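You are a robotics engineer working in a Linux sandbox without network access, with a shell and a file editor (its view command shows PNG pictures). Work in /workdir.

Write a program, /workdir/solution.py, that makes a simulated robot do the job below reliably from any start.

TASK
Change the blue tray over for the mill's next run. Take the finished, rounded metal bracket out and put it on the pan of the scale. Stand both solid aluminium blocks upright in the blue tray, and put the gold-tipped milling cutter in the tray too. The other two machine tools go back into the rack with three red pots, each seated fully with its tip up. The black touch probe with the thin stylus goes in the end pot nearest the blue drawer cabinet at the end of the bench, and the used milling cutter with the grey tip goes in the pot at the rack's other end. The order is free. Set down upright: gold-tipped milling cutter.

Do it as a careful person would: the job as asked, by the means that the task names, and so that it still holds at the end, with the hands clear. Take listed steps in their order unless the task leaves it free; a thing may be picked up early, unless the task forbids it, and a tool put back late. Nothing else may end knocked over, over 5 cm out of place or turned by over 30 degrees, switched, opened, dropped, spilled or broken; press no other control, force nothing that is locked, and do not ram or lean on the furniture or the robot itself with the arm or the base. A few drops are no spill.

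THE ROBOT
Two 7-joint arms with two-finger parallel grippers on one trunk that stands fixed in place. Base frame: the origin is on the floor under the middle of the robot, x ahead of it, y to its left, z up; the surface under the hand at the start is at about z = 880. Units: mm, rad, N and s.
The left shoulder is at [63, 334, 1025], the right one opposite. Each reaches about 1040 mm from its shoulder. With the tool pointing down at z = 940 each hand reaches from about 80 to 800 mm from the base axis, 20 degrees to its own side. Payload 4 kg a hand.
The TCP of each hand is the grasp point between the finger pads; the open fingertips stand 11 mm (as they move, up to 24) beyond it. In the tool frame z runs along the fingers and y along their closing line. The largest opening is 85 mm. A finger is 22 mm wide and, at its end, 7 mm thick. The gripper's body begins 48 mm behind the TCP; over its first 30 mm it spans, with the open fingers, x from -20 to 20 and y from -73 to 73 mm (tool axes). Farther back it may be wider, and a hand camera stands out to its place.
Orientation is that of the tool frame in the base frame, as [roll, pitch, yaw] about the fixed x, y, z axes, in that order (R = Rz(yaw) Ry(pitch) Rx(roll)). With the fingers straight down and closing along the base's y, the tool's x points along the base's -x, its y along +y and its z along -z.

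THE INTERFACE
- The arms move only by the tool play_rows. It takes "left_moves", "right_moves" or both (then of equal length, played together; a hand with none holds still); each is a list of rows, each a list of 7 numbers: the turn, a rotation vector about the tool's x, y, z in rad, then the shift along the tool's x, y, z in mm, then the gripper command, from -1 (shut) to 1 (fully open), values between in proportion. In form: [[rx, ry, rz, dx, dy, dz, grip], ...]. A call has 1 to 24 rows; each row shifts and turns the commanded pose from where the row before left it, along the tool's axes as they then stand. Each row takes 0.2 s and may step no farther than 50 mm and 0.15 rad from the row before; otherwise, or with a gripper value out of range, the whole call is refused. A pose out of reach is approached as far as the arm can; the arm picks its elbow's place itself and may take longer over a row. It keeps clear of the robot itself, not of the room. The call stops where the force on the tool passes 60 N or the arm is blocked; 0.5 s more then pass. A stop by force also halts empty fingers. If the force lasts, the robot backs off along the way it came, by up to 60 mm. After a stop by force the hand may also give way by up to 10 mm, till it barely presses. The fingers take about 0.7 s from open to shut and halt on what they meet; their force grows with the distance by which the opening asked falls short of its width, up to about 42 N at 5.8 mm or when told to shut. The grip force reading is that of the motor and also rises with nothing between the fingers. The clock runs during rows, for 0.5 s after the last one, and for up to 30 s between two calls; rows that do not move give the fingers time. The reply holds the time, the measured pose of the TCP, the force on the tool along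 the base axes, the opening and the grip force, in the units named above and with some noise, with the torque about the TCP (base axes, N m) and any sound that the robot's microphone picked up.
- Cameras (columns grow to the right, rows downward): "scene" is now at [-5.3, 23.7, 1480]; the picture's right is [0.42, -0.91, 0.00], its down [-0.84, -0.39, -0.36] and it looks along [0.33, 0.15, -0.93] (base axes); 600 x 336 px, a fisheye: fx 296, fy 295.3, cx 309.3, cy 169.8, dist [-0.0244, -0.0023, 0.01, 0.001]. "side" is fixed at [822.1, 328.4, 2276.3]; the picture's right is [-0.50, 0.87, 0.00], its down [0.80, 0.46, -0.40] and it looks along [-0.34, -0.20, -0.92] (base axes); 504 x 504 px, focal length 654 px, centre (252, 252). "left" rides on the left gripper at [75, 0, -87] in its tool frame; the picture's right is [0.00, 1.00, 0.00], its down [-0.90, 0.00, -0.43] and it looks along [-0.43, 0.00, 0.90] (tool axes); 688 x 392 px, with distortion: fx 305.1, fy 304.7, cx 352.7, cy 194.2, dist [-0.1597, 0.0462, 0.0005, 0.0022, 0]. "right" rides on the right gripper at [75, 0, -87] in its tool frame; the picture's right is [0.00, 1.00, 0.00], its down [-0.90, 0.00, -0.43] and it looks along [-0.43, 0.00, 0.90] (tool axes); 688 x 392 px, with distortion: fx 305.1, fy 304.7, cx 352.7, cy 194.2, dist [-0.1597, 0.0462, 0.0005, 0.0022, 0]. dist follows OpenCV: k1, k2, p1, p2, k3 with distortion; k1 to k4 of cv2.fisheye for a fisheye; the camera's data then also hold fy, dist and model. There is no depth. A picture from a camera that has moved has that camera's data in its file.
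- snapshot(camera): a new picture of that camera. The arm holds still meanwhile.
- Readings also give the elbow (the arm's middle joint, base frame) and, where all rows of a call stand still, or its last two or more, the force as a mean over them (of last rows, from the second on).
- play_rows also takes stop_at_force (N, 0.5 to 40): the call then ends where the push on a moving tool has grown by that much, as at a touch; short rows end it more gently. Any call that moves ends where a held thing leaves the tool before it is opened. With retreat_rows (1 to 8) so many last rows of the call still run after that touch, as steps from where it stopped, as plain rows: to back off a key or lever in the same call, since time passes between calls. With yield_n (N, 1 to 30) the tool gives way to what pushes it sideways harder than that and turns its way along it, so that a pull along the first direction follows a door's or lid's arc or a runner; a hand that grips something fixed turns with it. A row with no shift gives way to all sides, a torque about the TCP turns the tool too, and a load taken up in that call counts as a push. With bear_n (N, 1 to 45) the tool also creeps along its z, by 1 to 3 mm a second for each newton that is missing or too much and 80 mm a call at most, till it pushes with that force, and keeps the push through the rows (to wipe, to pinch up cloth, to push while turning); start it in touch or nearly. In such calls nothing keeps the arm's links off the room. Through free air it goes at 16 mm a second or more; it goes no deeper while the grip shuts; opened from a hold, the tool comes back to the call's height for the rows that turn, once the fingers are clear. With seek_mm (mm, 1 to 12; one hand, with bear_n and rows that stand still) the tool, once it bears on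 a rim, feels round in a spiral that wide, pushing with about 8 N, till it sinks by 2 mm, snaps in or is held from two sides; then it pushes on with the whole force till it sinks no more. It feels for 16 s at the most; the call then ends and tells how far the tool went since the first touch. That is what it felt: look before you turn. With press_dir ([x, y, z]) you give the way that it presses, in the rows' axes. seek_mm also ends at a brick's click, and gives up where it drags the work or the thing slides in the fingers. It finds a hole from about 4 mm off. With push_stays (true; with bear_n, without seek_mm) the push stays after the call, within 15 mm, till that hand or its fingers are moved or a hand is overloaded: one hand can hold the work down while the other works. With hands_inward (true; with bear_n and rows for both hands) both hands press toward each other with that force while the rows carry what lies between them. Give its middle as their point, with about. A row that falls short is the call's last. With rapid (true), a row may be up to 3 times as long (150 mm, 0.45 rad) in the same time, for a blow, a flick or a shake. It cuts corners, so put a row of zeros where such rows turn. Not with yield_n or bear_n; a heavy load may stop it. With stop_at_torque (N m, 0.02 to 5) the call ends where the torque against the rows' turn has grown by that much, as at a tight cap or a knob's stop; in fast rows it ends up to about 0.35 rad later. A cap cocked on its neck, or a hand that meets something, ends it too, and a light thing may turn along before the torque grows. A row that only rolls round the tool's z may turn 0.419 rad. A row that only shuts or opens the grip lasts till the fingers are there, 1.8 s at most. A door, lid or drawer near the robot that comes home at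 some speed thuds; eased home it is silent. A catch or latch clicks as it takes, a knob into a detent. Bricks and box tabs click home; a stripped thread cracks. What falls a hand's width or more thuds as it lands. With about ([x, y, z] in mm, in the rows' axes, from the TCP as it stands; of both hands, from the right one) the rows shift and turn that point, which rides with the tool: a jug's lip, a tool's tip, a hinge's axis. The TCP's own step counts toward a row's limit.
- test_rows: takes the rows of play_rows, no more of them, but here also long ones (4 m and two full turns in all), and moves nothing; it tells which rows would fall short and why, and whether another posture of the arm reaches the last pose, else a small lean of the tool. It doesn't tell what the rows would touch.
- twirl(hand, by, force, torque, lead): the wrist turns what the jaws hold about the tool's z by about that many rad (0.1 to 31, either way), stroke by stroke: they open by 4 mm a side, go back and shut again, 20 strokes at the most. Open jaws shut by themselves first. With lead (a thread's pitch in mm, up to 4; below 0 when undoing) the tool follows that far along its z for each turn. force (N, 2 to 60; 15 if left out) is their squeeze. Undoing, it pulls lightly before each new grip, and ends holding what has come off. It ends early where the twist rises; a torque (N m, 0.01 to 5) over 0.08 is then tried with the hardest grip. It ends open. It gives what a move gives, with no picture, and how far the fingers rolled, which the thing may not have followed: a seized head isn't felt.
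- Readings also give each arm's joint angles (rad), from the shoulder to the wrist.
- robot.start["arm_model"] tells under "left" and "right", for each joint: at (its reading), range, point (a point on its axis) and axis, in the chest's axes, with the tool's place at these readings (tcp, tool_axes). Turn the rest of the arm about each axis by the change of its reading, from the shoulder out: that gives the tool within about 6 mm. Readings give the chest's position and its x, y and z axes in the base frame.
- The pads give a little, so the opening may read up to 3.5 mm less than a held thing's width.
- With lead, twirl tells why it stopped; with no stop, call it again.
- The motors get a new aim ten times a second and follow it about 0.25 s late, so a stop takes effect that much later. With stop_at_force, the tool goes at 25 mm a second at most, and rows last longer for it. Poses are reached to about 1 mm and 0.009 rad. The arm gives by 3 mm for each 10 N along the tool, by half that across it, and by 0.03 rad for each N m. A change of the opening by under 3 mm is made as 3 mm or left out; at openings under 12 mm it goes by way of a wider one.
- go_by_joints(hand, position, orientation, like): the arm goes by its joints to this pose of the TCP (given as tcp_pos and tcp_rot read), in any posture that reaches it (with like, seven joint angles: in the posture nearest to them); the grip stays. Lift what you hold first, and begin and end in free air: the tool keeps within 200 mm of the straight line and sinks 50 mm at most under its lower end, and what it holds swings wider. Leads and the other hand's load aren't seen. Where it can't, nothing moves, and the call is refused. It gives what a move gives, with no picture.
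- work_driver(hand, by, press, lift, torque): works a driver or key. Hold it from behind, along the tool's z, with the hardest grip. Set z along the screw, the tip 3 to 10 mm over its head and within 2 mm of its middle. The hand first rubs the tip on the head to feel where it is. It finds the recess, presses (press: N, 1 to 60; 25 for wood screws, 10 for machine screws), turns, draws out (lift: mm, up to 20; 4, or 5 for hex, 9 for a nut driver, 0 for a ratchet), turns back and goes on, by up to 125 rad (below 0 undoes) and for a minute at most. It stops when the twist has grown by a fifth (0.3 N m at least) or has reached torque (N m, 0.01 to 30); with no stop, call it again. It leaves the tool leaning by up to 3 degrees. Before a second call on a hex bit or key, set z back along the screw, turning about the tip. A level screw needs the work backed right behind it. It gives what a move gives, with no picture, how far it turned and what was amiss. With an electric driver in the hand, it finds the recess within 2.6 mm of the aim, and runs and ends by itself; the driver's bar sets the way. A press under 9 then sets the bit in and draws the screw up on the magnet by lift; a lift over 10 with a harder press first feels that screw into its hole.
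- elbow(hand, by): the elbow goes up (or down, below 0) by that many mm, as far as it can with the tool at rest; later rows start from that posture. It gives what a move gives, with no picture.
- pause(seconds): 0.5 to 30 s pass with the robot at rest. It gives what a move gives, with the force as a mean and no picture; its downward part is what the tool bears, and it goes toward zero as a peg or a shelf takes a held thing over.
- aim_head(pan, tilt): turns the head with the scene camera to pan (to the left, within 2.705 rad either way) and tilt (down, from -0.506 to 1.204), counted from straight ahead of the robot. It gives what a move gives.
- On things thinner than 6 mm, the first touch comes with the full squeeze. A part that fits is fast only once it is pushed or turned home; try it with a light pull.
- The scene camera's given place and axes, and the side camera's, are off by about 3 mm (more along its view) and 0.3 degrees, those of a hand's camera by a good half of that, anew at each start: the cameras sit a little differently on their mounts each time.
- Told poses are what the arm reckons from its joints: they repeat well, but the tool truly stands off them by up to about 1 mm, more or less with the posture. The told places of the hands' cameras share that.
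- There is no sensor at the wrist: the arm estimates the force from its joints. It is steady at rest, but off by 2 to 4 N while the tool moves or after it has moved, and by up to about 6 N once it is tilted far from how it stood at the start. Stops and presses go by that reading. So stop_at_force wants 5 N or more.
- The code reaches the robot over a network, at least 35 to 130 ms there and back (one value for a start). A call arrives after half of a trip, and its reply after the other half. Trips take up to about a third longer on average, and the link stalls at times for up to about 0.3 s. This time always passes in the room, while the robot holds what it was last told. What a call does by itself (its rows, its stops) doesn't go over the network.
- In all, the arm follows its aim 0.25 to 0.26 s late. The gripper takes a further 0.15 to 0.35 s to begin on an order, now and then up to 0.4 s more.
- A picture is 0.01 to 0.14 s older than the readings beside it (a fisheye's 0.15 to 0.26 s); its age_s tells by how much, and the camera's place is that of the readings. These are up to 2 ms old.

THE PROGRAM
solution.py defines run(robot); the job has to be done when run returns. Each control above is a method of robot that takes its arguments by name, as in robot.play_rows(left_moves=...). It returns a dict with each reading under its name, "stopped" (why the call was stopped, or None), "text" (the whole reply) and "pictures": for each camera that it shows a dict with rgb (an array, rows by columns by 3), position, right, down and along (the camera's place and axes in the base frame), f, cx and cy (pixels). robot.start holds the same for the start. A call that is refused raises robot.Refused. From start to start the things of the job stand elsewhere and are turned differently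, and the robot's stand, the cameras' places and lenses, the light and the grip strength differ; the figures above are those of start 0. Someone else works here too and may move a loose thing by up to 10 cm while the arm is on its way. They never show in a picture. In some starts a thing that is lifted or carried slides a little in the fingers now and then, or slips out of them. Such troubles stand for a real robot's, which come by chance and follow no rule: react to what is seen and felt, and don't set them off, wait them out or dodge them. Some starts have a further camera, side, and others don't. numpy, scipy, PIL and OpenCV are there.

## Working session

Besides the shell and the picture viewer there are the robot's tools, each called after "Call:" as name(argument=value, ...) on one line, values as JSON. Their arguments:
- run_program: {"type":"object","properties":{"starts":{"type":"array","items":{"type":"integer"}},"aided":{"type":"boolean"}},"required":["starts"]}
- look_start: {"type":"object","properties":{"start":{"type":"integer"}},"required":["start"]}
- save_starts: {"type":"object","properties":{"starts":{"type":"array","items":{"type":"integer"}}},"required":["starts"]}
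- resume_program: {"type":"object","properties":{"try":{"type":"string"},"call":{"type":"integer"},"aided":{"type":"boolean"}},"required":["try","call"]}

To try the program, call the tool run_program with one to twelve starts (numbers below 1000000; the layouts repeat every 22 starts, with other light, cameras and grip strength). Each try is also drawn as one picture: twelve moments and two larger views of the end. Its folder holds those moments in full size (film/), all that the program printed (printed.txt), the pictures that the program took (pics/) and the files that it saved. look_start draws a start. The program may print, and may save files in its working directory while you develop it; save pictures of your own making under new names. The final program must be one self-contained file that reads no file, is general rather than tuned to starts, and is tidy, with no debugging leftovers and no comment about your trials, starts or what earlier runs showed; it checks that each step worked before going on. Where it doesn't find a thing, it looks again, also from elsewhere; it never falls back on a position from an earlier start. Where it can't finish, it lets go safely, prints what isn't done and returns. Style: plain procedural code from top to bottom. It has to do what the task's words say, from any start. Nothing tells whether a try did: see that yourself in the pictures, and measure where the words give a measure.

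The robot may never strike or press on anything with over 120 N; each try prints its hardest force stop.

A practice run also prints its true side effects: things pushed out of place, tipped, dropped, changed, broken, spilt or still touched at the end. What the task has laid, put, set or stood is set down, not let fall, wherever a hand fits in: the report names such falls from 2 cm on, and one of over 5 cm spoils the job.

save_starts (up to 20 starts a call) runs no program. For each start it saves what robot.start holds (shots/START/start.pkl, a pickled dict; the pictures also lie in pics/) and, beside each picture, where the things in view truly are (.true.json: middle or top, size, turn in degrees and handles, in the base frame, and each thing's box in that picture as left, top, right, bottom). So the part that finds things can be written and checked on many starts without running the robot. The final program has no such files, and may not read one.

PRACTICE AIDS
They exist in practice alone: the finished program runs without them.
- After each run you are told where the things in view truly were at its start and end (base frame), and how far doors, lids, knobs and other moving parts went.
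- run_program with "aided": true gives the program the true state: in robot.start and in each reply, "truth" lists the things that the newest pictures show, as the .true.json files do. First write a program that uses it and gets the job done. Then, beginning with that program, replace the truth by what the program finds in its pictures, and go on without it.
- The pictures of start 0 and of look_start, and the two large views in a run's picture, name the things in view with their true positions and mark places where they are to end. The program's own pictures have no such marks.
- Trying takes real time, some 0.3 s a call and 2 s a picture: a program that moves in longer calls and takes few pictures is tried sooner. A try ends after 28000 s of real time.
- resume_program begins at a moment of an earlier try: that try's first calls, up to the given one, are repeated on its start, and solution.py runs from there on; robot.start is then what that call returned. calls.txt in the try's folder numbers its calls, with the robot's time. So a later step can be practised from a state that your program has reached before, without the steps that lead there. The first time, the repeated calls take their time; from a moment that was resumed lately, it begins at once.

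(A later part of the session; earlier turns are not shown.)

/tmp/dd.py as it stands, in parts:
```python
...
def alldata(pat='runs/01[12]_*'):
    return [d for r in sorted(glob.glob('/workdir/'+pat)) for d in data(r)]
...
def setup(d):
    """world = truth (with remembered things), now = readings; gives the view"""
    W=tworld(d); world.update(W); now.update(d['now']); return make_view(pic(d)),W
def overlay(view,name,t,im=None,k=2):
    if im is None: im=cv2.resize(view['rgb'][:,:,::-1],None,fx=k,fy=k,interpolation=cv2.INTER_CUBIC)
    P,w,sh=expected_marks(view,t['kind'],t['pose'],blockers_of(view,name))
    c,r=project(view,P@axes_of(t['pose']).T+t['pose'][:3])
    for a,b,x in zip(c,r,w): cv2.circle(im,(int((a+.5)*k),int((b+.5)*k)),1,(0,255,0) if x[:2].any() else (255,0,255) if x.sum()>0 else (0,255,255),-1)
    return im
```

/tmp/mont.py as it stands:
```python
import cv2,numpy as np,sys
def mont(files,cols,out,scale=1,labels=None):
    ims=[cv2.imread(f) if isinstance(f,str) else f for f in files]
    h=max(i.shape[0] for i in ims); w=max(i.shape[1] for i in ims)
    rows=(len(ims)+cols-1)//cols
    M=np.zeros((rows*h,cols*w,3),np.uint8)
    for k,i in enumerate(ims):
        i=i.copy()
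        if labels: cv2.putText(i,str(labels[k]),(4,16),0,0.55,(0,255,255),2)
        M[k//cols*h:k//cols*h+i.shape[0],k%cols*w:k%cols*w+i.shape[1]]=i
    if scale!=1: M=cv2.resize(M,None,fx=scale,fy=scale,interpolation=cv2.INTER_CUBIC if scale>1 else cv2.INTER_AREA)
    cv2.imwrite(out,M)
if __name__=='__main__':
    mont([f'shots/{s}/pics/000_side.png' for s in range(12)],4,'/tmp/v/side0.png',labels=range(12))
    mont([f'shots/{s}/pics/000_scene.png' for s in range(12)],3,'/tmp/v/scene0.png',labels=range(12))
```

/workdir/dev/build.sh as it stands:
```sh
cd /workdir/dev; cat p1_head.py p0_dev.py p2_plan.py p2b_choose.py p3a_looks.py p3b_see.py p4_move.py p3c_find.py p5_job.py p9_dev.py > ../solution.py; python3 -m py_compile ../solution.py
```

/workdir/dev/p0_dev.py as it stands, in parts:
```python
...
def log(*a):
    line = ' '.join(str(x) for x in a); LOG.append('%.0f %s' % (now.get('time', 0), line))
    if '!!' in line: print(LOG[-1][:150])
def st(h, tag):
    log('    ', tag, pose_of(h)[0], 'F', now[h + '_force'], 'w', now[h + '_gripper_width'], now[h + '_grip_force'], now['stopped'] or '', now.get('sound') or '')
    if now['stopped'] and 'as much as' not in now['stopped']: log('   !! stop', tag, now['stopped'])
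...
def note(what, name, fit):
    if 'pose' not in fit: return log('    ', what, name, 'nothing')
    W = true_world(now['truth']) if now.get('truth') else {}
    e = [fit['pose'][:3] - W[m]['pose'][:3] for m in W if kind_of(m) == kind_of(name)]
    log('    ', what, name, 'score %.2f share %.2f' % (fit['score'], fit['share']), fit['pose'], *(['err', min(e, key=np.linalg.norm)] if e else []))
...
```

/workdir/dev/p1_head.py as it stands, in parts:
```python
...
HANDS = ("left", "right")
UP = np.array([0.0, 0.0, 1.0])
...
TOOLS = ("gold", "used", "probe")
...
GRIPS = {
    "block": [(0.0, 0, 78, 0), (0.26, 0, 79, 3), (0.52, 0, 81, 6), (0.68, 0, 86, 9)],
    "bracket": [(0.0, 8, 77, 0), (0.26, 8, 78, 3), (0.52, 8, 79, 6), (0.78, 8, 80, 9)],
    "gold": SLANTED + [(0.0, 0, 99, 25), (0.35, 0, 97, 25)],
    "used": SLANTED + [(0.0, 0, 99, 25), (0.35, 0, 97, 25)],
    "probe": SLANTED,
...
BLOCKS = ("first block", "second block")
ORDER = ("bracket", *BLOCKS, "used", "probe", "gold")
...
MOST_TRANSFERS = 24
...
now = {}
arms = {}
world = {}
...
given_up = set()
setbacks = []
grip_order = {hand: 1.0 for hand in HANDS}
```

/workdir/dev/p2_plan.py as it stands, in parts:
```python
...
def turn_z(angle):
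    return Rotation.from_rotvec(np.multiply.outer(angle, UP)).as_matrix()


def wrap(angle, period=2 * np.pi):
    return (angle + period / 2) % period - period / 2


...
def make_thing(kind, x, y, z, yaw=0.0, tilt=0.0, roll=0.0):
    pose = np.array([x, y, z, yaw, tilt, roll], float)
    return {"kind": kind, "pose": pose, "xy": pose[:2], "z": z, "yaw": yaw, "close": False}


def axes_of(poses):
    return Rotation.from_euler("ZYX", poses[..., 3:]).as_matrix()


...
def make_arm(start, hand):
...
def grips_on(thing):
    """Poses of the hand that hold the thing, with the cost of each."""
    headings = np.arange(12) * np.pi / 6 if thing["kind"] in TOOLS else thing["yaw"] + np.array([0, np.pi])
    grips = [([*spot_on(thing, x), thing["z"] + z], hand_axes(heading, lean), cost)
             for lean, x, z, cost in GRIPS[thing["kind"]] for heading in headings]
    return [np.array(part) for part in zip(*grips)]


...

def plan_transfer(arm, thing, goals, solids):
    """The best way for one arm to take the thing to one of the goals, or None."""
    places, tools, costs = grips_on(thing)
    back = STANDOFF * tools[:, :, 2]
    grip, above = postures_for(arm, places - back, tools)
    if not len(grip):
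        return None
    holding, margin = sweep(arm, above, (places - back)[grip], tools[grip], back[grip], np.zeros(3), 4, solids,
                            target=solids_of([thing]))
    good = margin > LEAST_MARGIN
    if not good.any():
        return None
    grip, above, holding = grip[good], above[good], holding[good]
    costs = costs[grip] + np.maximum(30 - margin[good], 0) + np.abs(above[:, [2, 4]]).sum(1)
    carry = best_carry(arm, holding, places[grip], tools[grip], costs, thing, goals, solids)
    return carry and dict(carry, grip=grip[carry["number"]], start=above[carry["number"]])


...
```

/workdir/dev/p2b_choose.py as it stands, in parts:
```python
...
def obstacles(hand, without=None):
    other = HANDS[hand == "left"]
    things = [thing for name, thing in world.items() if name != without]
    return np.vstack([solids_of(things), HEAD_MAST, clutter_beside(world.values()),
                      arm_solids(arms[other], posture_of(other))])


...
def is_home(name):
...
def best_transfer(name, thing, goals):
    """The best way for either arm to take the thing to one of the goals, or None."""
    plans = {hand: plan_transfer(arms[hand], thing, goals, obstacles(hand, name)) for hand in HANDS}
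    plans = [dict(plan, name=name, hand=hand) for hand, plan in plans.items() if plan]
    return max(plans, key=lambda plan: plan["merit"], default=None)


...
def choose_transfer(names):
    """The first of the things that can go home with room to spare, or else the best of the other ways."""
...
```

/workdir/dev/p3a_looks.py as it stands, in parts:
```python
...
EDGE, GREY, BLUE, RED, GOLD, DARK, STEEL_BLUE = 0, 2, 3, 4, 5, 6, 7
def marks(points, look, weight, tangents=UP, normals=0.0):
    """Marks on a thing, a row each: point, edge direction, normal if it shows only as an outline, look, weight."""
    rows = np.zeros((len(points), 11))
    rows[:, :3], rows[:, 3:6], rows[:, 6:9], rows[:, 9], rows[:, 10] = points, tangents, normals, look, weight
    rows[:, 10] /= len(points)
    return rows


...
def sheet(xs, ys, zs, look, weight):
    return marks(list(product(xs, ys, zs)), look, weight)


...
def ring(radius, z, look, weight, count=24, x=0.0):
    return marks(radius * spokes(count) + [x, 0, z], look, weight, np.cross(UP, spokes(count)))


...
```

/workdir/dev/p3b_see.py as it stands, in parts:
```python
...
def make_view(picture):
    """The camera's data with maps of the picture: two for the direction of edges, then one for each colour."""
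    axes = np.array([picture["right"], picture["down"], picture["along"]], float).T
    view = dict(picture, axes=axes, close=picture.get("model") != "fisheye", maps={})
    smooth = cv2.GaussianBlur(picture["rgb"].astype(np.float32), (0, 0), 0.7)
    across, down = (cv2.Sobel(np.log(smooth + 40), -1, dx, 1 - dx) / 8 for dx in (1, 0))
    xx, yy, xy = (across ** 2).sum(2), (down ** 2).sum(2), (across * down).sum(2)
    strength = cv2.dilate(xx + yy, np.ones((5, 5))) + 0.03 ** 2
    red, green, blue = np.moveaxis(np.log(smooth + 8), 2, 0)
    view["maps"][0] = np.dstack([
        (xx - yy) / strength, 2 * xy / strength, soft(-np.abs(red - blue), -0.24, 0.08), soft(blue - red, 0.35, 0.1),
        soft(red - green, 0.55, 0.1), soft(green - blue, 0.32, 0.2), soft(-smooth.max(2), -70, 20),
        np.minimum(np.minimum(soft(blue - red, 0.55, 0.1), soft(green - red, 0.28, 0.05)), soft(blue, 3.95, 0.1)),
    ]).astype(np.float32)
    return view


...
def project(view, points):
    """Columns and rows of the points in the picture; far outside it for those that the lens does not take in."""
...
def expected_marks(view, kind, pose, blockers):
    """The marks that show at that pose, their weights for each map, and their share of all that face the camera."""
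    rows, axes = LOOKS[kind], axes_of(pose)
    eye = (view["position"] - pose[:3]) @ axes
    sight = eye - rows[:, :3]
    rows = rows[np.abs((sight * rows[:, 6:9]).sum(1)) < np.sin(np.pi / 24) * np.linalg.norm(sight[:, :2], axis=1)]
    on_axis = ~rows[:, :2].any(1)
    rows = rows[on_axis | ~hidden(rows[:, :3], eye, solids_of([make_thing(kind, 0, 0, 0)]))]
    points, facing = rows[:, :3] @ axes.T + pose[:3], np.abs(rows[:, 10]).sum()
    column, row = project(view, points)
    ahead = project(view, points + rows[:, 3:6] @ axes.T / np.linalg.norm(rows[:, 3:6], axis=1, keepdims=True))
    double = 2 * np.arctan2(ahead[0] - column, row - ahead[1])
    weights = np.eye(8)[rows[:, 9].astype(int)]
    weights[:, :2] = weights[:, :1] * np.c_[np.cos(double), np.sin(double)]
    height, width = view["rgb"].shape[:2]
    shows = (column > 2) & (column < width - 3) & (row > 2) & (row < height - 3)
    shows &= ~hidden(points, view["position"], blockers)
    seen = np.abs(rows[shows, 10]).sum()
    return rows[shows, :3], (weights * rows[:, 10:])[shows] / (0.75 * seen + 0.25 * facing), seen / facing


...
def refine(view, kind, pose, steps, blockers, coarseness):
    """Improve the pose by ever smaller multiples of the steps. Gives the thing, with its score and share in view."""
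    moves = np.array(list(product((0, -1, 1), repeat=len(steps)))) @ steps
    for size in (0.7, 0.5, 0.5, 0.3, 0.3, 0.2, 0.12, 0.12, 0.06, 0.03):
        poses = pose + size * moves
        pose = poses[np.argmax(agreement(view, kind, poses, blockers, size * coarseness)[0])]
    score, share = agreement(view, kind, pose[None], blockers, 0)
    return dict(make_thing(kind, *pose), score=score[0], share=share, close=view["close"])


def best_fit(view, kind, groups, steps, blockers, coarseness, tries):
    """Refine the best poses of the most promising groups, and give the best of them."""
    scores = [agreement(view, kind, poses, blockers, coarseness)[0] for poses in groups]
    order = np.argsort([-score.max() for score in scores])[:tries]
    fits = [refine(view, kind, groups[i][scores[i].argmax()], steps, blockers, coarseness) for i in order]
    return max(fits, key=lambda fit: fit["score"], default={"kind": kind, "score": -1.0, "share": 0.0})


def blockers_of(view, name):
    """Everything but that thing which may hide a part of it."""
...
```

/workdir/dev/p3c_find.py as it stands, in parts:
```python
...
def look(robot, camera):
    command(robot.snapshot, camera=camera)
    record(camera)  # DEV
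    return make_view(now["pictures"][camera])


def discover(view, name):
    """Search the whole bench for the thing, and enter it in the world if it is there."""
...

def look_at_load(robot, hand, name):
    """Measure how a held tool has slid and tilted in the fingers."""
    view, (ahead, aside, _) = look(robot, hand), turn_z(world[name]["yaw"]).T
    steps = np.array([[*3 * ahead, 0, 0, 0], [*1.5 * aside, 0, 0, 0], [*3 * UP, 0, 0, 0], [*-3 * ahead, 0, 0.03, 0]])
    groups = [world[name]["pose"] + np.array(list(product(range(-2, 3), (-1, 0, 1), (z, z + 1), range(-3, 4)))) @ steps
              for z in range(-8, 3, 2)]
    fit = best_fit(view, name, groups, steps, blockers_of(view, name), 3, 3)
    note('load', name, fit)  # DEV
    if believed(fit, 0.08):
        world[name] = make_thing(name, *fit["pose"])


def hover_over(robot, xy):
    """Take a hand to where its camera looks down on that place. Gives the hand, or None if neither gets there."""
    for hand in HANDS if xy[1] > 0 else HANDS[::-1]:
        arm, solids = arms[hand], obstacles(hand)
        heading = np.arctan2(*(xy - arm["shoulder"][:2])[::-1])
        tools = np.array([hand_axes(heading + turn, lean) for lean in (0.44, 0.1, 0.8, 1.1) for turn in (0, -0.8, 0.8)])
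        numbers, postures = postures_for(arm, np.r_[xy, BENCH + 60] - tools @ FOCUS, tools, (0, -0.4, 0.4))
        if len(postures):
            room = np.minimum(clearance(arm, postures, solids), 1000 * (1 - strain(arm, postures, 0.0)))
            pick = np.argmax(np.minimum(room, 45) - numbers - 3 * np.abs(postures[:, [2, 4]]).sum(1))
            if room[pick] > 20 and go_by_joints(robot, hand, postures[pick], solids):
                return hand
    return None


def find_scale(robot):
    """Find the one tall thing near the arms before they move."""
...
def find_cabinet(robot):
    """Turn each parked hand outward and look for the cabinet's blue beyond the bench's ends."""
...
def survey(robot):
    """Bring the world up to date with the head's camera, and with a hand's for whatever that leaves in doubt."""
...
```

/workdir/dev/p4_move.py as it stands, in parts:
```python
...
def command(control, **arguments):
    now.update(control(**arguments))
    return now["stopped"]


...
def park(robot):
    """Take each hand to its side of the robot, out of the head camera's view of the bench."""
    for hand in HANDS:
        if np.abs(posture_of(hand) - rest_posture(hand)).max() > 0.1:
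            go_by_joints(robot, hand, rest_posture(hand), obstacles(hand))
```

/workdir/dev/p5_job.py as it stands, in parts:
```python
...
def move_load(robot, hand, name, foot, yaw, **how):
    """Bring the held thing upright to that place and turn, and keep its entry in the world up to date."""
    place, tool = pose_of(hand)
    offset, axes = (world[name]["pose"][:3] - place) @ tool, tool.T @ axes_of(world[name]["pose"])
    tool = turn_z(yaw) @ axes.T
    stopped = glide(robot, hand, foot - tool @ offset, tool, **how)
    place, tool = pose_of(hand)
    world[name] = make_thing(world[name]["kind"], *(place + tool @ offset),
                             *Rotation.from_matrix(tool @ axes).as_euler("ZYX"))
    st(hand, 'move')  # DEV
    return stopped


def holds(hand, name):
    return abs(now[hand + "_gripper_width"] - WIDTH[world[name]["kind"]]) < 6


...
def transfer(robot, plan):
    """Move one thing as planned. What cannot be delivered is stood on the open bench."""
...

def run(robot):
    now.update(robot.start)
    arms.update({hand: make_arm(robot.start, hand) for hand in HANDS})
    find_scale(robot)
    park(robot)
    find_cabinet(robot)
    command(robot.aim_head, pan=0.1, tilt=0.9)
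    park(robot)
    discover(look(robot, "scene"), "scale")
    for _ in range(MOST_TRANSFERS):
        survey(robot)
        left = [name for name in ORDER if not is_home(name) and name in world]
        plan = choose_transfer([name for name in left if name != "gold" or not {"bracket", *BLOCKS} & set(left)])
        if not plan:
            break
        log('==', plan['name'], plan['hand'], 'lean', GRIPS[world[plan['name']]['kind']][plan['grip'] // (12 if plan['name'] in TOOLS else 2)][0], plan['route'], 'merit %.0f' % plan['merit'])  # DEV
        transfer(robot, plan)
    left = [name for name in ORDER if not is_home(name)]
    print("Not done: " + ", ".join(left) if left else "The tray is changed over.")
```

View /tmp/v/c.png

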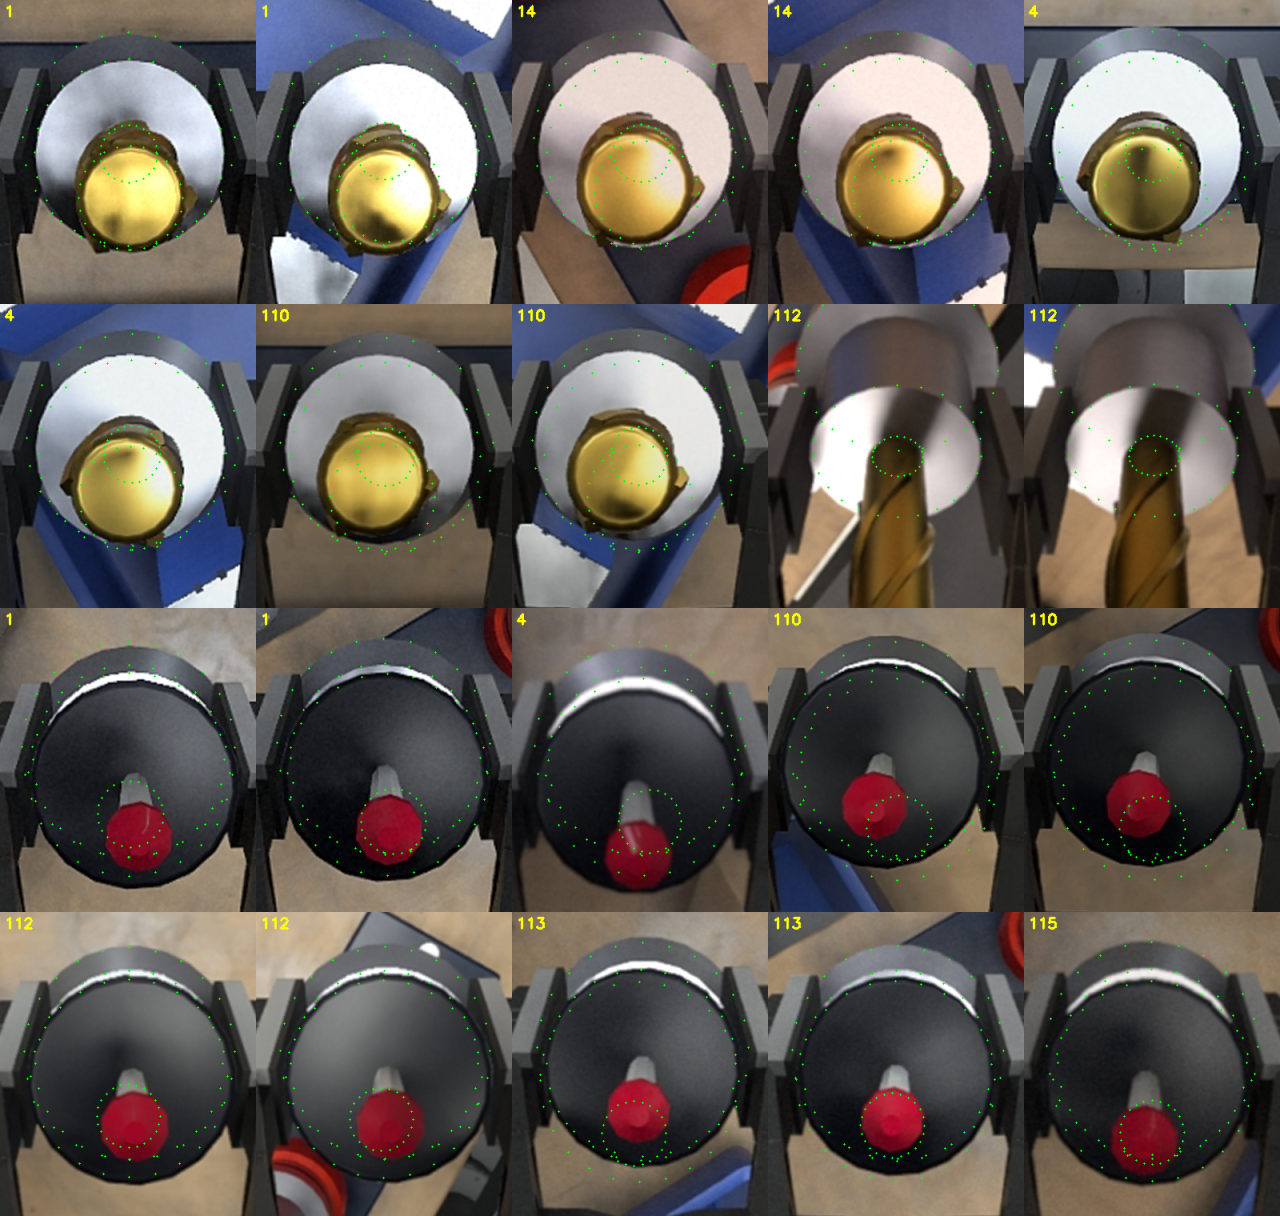

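```bash
cd /tmp; sed -i 's/rows, axes = LOOKS\[kind\], axes_of(pose)/rows, axes = view["looks"][kind], axes_of(pose)/; s/close=picture.get("model") != "fisheye", maps={})/close=picture.get("model") != "fisheye", maps={}, looks=LOOKS)/' /workdir/dev/p3b_see.py
cat > /tmp/h2.py <<'E'
import sys; sys.path.insert(0,'/tmp')
from dd import *
import time
CUTTER_BODY = np.vstack([ring(20, 95, EDGE, 3, 48), ring(31.5, 53, EDGE, 1, 48), ring(17, 95, DARK, -0.5), ring(23, 95, DARK, 0.2)])
BODY_LOOKS = {"gold": CUTTER_BODY, "used": CUTTER_BODY,
              "probe": np.vstack([ring(16, 120, EDGE, 3, 48), ring(20, 95, EDGE, 2, 48), ring(31.5, 53, EDGE, 1, 48), ring(14.5, 120, DARK, 0.5)])}
CUTTER_TIP = np.vstack([ring(R1, 142, EDGE, 1, 48), ring(R2, 142, EDGE, W2, 48)]) if 0 else None
R1,R2,W2=map(float,sys.argv[1:4])
CUTTER_TIP = np.vstack([ring(R1, 142, EDGE, 1, 48), ring(R2, 142, EDGE, W2, 48)])
TIP_LOOKS={"gold":CUTTER_TIP,"used":CUTTER_TIP,"probe":np.vstack([ring(3,156,EDGE,1,32),ring(2,156,RED,1,12)])}
def fit_load(view,name):
    ahead, aside, _ = turn_z(world[name]["yaw"]).T
    neck = 120 if name=="probe" else 95
    blockers = blockers_of(view, name)
    shifts = np.c_[[1.5 * ahead, 1.5 * aside, 2 * UP], np.zeros((3, 3))]
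    groups = [world[name]["pose"] + np.array(list(product(range(-7, 5), range(-2,3), (z, z + 1)))) @ shifts for z in range(-12, 3, 2)]
    body = best_fit(dict(view,looks=BODY_LOOKS), name, groups, shifts, blockers, 1.5, 3)
    leans = 0.008*np.array([[*-neck*ahead,0,1,0],[*neck*aside,0,0,1]])
    tip = best_fit(dict(view,looks=TIP_LOOKS), name, [body["pose"]+np.array(list(product(range(-20,21),range(-4,5))))@leans], leans, blockers, 0.4, 1)
    return body,tip
R={}; ims=[]
for d in alldata('runs/01[1-9]_*'):
    if not (d['tag'].startswith('load') or d['tag'].startswith('look_at_load')) or not d['truth']: continue
    n=d['tag'].split(' ',1)[1]
    if n not in TOOLS: continue
    view,W=setup(d)
    if n not in W: continue
    world[n]=b=d['world'][n]; t0=time.time(); bo,f=fit_load(view,n); T=W[n]
    A=turn_z(b['yaw']); e=(f['pose'][:3]-T['pose'][:3])@A
    mid=f['pose'][:3]+axes_of(f['pose'])@[0,0,70]
    em=((mid-T['pose'][:3])@A)[:2]
    R.setdefault(b['kind'],[]).append([bo['score'],f['score'],*em,e[2],abs(f['pose'][4])-T['pose'][4],f['pose'][5],time.time()-t0])
    if abs(abs(f['pose'][4])-T['pose'][4])>.02 or abs(e[2])>4: print(d['run'][4:],n,'score %.2f %.2f'%(bo['score'],f['score']),'err',em,'z %.1f'%e[2],'slide %.1f'%(T['z']-b['z']),'tilt %.3f true %.3f'%(f['pose'][4],T['pose'][4]))
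for k in R:
    v=np.array(R[k]); print(k,len(v),'min',v.min(0),'\n   mean',v.mean(0).round(3).tolist(),'sd',v.std(0).round(3).tolist(),'max',v.max(0))
E
python3 /tmp/h2.py 6 6.8 0.5
```

```text
start1 used score 0.55 0.39 err [-0.71  0.35] z 4.5 slide -4.2 tilt -0.027 true 0.035
start14 probe score 0.45 0.77 err [1.22 0.75] z 2.3 slide -0.2 tilt -0.046 true 0.017
start110 probe score 0.46 0.87 err [-0.21  3.17] z -1.8 slide 0.3 tilt 0.025 true 0.000
start112 used score 0.53 0.47 err [-0.37  1.54] z 4.3 slide -7.3 tilt -0.034 true 0.035
start112 gold score 0.63 0.26 err [0.06 0.77] z 2.8 slide -0.3 tilt 0.027 true 0.000
start112 gold score 0.56 0.26 err [-0.27  1.01] z 2.6 slide -0.5 tilt 0.026 true 0.000
start113 used score 0.61 0.41 err [-2.12  1.39] z 4.5 slide -0.4 tilt -0.004 true 0.000
start115 gold score 0.37 0.17 err [ 0.17 -0.05] z -0.2 slide -0.1 tilt -0.030 true 0.000
start115 gold score 0.33 0.17 err [0.1  0.26] z 0.1 slide -0.8 tilt -0.021 true 0.000
start117 probe score 0.46 0.75 err [-0.25 -0.6 ] z -1.0 slide -0.6 tilt 0.021 true 0.000
start120 used score 0.66 0.38 err [-0.99  1.58] z 5.6 slide -0.1 tilt -0.011 true 0.000
start120 used score 0.70 0.38 err [-0.1  0.3] z 5.1 slide -0.2 tilt -0.017 true 0.017
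start120 probe score 0.48 0.67 err [-0.08  1.22] z 4.6 slide -4.7 tilt -0.003 true 0.035
start120 gold score 0.59 0.44 err [-0.26  0.61] z 4.6 slide -0.7 tilt 0.014 true 0.000
start120 gold score 0.53 0.50 err [-0.77  1.29] z 5.2 slide -6.9 tilt -0.046 true 0.052
start123 probe score 0.47 0.86 err [-0.12  1.52] z -2.4 slide -0.2 tilt 0.026 true 0.000
start123 gold score 0.41 0.17 err [1.66 0.75] z -1.5 slide 0.0 tilt -0.024 true 0.000
start123 gold score 0.40 0.14 err [1.84 0.55] z -1.7 slide -0.8 tilt -0.038 true 0.017
start131 probe score 0.46 0.85 err [ 0.32 -0.4 ] z -3.5 slide -0.1 tilt 0.021 true 0.000
start134 used score 0.44 0.26 err [ 0.9  -0.76] z 6.2 slide -4.6 tilt -0.163 true 0.175
start134 probe score 0.50 0.69 err [ 0.18 -1.81] z 2.5 slide -4.7 tilt -0.002 true 0.035
start146 probe score 0.58 0.77 err [ 3.55 -1.25] z -2.8 slide 0.4 tilt -0.062 true 0.000
used 33 min [ 0.44  0.26 -2.12 -1.9  -2.54 -0.01 -0.03  0.15] 
   mean [0.612, 0.417, 0.15, 0.625, 1.586, 0.007, 0.002, 0.186] sd [0.066, 0.04, 1.424, 1.137, 2.178, 0.007, 0.01, 0.02] max [0.71 0.47 3.94 3.15 6.15 0.02 0.02 0.23]
probe 33 min [ 0.4   0.67 -2.99 -2.07 -3.52 -0.03 -0.01  0.15] 
   mean [0.501, 0.763, -0.215, 0.485, 0.686, 0.011, 0.007, 0.169] sd [0.044, 0.064, 1.372, 1.415, 2.174, 0.017, 0.009, 0.015] max [0.6  0.89 3.55 3.43 4.6  0.06 0.02 0.21]
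gold 33 min [ 0.33  0.14 -1.39 -1.93 -3.38 -0.01 -0.02  0.15] 
   mean [0.602, 0.37, 0.432, 0.416, 0.013, 0.011, 0.003, 0.178] sd [0.092, 0.108, 1.04, 1.133, 2.077, 0.008, 0.009, 0.016] max [0.7  0.5  2.68 2.47 5.24 0.03 0.02 0.21]
```

```bash
cd /tmp; python3 - <<'E'
s=open('/tmp/h2.py').read()
s=s.replace("ring(3,156,EDGE,1,32),ring(2,156,RED,1,12)","ring(3,BZ,EDGE,1,32),ring(2,BZ,RED,1,12)")
s=s.replace("R1,R2,W2=map(float,sys.argv[1:4])","R1,R2,W2,BZ,PR=map(float,sys.argv[1:6])")
s=s.replace("ring(16, 120, EDGE, 3, 48)","ring(float(sys.argv[5]), 120, EDGE, 3, 48)")
s=s.replace("    if n not in TOOLS: continue","    if n!='probe': continue")
s=s.replace("    A=turn_z(b['yaw']);","""    im=overlay(dict(view,looks={n:np.vstack([BODY_LOOKS[n],TIP_LOOKS[n]])}),n,f); c,r=project(view,b['pose'][:3]+[0,0,95]); c=int(c*2); r=int(r*2)
    im=cv2.copyMakeBorder(im,200,200,200,200,0)[r+200-190:r+200+190,c+200-160:c+200+160].copy(); cv2.putText(im,d['run'][9:]+' %.3f %.3f'%(f['pose'][4],T['pose'][4]),(5,20),0,.6,(0,255,255),2)
    if abs(abs(f['pose'][4])-T['pose'][4])>.018: ims.append(im)
    A=turn_z(b['yaw']);""")
s+="""
ims=ims[:10]
while len(ims)%5: ims.append(ims[0]*0)
cv2.imwrite('/tmp/v/a.png',np.vstack([np.hstack(ims[i:i+5]) for i in range(0,len(ims),5)]))
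"""
open('/tmp/h3.py','w').write(s)
E
python3 /tmp/h3.py 6 6.8 0.5 153 16
```

```text
start120 probe score 0.48 0.80 err [1.45 1.  ] z 4.6 slide -4.7 tilt -0.034 true 0.035
probe 33 min [ 0.4   0.74 -1.91 -1.96 -3.52 -0.01 -0.    0.16] 
   mean [0.501, 0.838, 0.578, 0.517, 0.686, 0.006, 0.007, 0.179] sd [0.044, 0.04, 1.077, 1.343, 2.174, 0.007, 0.009, 0.006] max [0.6  0.89 2.84 3.39 4.6  0.02 0.03 0.19]Traceback (most recent call last):
  File "/tmp/h3.py", line 42, in <module>
    cv2.imwrite('/tmp/v/a.png',np.vstack([np.hstack(ims[i:i+5]) for i in range(0,len(ims),5)]))
                               ~~~~~~~~~^^^^^^^^^^^^^^^^^^^^^^^^^^^^^^^^^^^^^^^^^^^^^^^^^^^^^^
    return _nx.concatenate(arrs, 0, dtype=dtype, casting=casting)
           ~~~~~~~~~~~~~~~^^^^^^^^^^^^^^^^^^^^^^^^^^^^^^^^^^^^^^^
ValueError: need at least one array to concatenate
```

```bash
cd /workdir/dev; python3 - <<'E'
import re
def sub(f,a,b):
    s=open(f).read(); assert s.count(a)==1,(f,a,s.count(a)); open(f,'w').write(s.replace(a,b))
open('p3a_looks.py','a').write('''
# A held tool is seen along its axis from close by: its body and its tip show as plain circles.
CUTTER_BODY = np.vstack([ring(20, 95, EDGE, 3, 48), ring(31.5, 53, EDGE, 1, 48), ring(17, 95, DARK, -0.5),
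                         ring(23, 95, DARK, 0.2)])
CUTTER_TIP = np.vstack([ring(6, 142, EDGE, 1, 48), ring(6.8, 142, EDGE, 0.5, 48)])
PROBE_BODY = np.vstack([ring(16, 120, EDGE, 3, 48), ring(20, 95, EDGE, 2, 48), ring(31.5, 53, EDGE, 1, 48),
                        ring(14.5, 120, DARK, 0.5)])
PROBE_TIP = np.vstack([ring(3, 153, EDGE, 1, 32), ring(2, 153, RED, 1, 12)])
BODY_LOOKS = {"gold": CUTTER_BODY, "used": CUTTER_BODY, "probe": PROBE_BODY}
TIP_LOOKS = {"gold": CUTTER_TIP, "used": CUTTER_TIP, "probe": PROBE_TIP}
''')
s=open('p3c_find.py').read()
a=s.index('def look_at_load'); b=s.index('def hover_over')
s=s[:a]+'''def look_at_load(robot, hand, name):
    """Measure by a held tool's body how it has slid in the fingers, and then by its tip how it has tilted."""
    view, (ahead, aside, _) = look(robot, hand), turn_z(world[name]["yaw"]).T
    blockers, neck = blockers_of(view, name), BODY_LOOKS[name][0, 2]
    shifts = np.c_[[1.5 * ahead, 1.5 * aside, 2 * UP], np.zeros((3, 3))]
    groups = [world[name]["pose"] + grid(range(-7, 5), range(-2, 3), (z, z + 1)) @ shifts for z in range(-12, 3, 2)]
    body = best_fit(dict(view, looks=BODY_LOOKS), name, groups, shifts, blockers, 1.5, 3)
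    note('load', name, body)  # DEV
    if body["score"] > 0.3:
        leans = np.array([[*-neck * ahead, 0, 1, 0], [*neck * aside, 0, 0, 1]])
        poses = body["pose"] + 0.008 * grid(range(-20, 21), range(-4, 5)) @ leans
        tip = best_fit(dict(view, looks=TIP_LOOKS), name, [poses], 0.008 * leans, blockers, 0.4, 1)
        note('tip', name, tip)  # DEV
        tilt = tip["pose"][4] - body["pose"][4] if tip["score"] > 0.3 else 0.0
        world[name] = make_thing(name, *(body["pose"] + tilt * leans[0]))


'''+s[b:]
open('p3c_find.py','w').write(s)
sub('p2_plan.py','''def wrap(angle''','''def grid(*ranges):
    return np.array(list(product(*ranges)), float)


def wrap(angle''')
sub('p3b_see.py','np.array(list(product((0, -1, 1), repeat=len(steps)))) @ steps','grid(*[(0, -1, 1)] * len(steps)) @ steps')
sub('p3a_looks.py','marks(list(product(xs, ys, zs)), look, weight)','marks(grid(xs, ys, zs), look, weight)')
# setbacks
sub('p1_head.py','setbacks = []','setbacks = {hand: [] for hand in HANDS}')
sub('p2_plan.py','def plan_transfer(arm, thing, goals, solids):\n    """The best way for one arm to take the thing to one of the goals, or None."""\n    places, tools, costs = grips_on(thing)\n',
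 'def plan_transfer(arm, thing, goals, solids, failed):\n    """The best way for one arm to take the thing to one of the goals, or None. Grips that have failed cost more."""\n    places, tools, costs = grips_on(thing)\n    costs = costs + [8 * failed.count((thing["kind"], grip)) ** 2 for grip in range(len(costs))]\n')
sub('p2b_choose.py','plan_transfer(arms[hand], thing, goals, obstacles(hand, name)) for','plan_transfer(arms[hand], thing, goals, obstacles(hand, name), setbacks[hand]) for')
s=open('p5_job.py').read()
a=s.index('def run(robot)')
s=s[:a]+'''def next_transfer():
    """The gold cutter stands in the way of the hand in the tray, so it goes there after the other things."""
    left = [name for name in ORDER if name in world and not is_home(name)]
    first = [name for name in left if name != "gold" or not {"bracket", *BLOCKS} & set(left)]
    return choose_transfer(first) or choose_transfer([name for name in left if name not in first])


def run(robot):
    now.update(robot.start)
    arms.update({hand: make_arm(robot.start, hand) for hand in HANDS})
    find_scale(robot)
    park(robot)
    find_cabinet(robot)
    command(robot.aim_head, pan=0.1, tilt=0.9)
    park(robot)
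    discover(look(robot, "scene"), "scale")
    survey(robot)
    for _ in range(MOST_TRANSFERS):
        plan = next_transfer()
        if not plan:
            break
        log('==', plan['name'], plan['hand'], 'lean', GRIPS[world[plan['name']]['kind']][plan['grip'] // (12 if plan['name'] in TOOLS else 2)][0], plan['route'], 'merit %.0f' % plan['merit'])  # DEV
        name, before = plan["name"], world[plan["name"]]
        transfer(robot, plan)
        survey(robot)
        if name in world and np.linalg.norm(world[name]["xy"] - before["xy"]) < 20:
            setbacks[plan["hand"]].append((before["kind"], plan["grip"]))
    left = [name for name in ORDER if not is_home(name)]
    print("Not done: " + ", ".join(left) if left else "The tray is changed over.")
'''
open('p5_job.py','w').write(s)
sub('p5_job.py','''    st(hand, 'move')  # DEV
''','''    st(hand, 'move')  # DEV
    holds(hand, name) or log('   !! lost', name, world[name]['pose'])  # DEV
''')
E
sh build.sh
```

```text
(no output)
```

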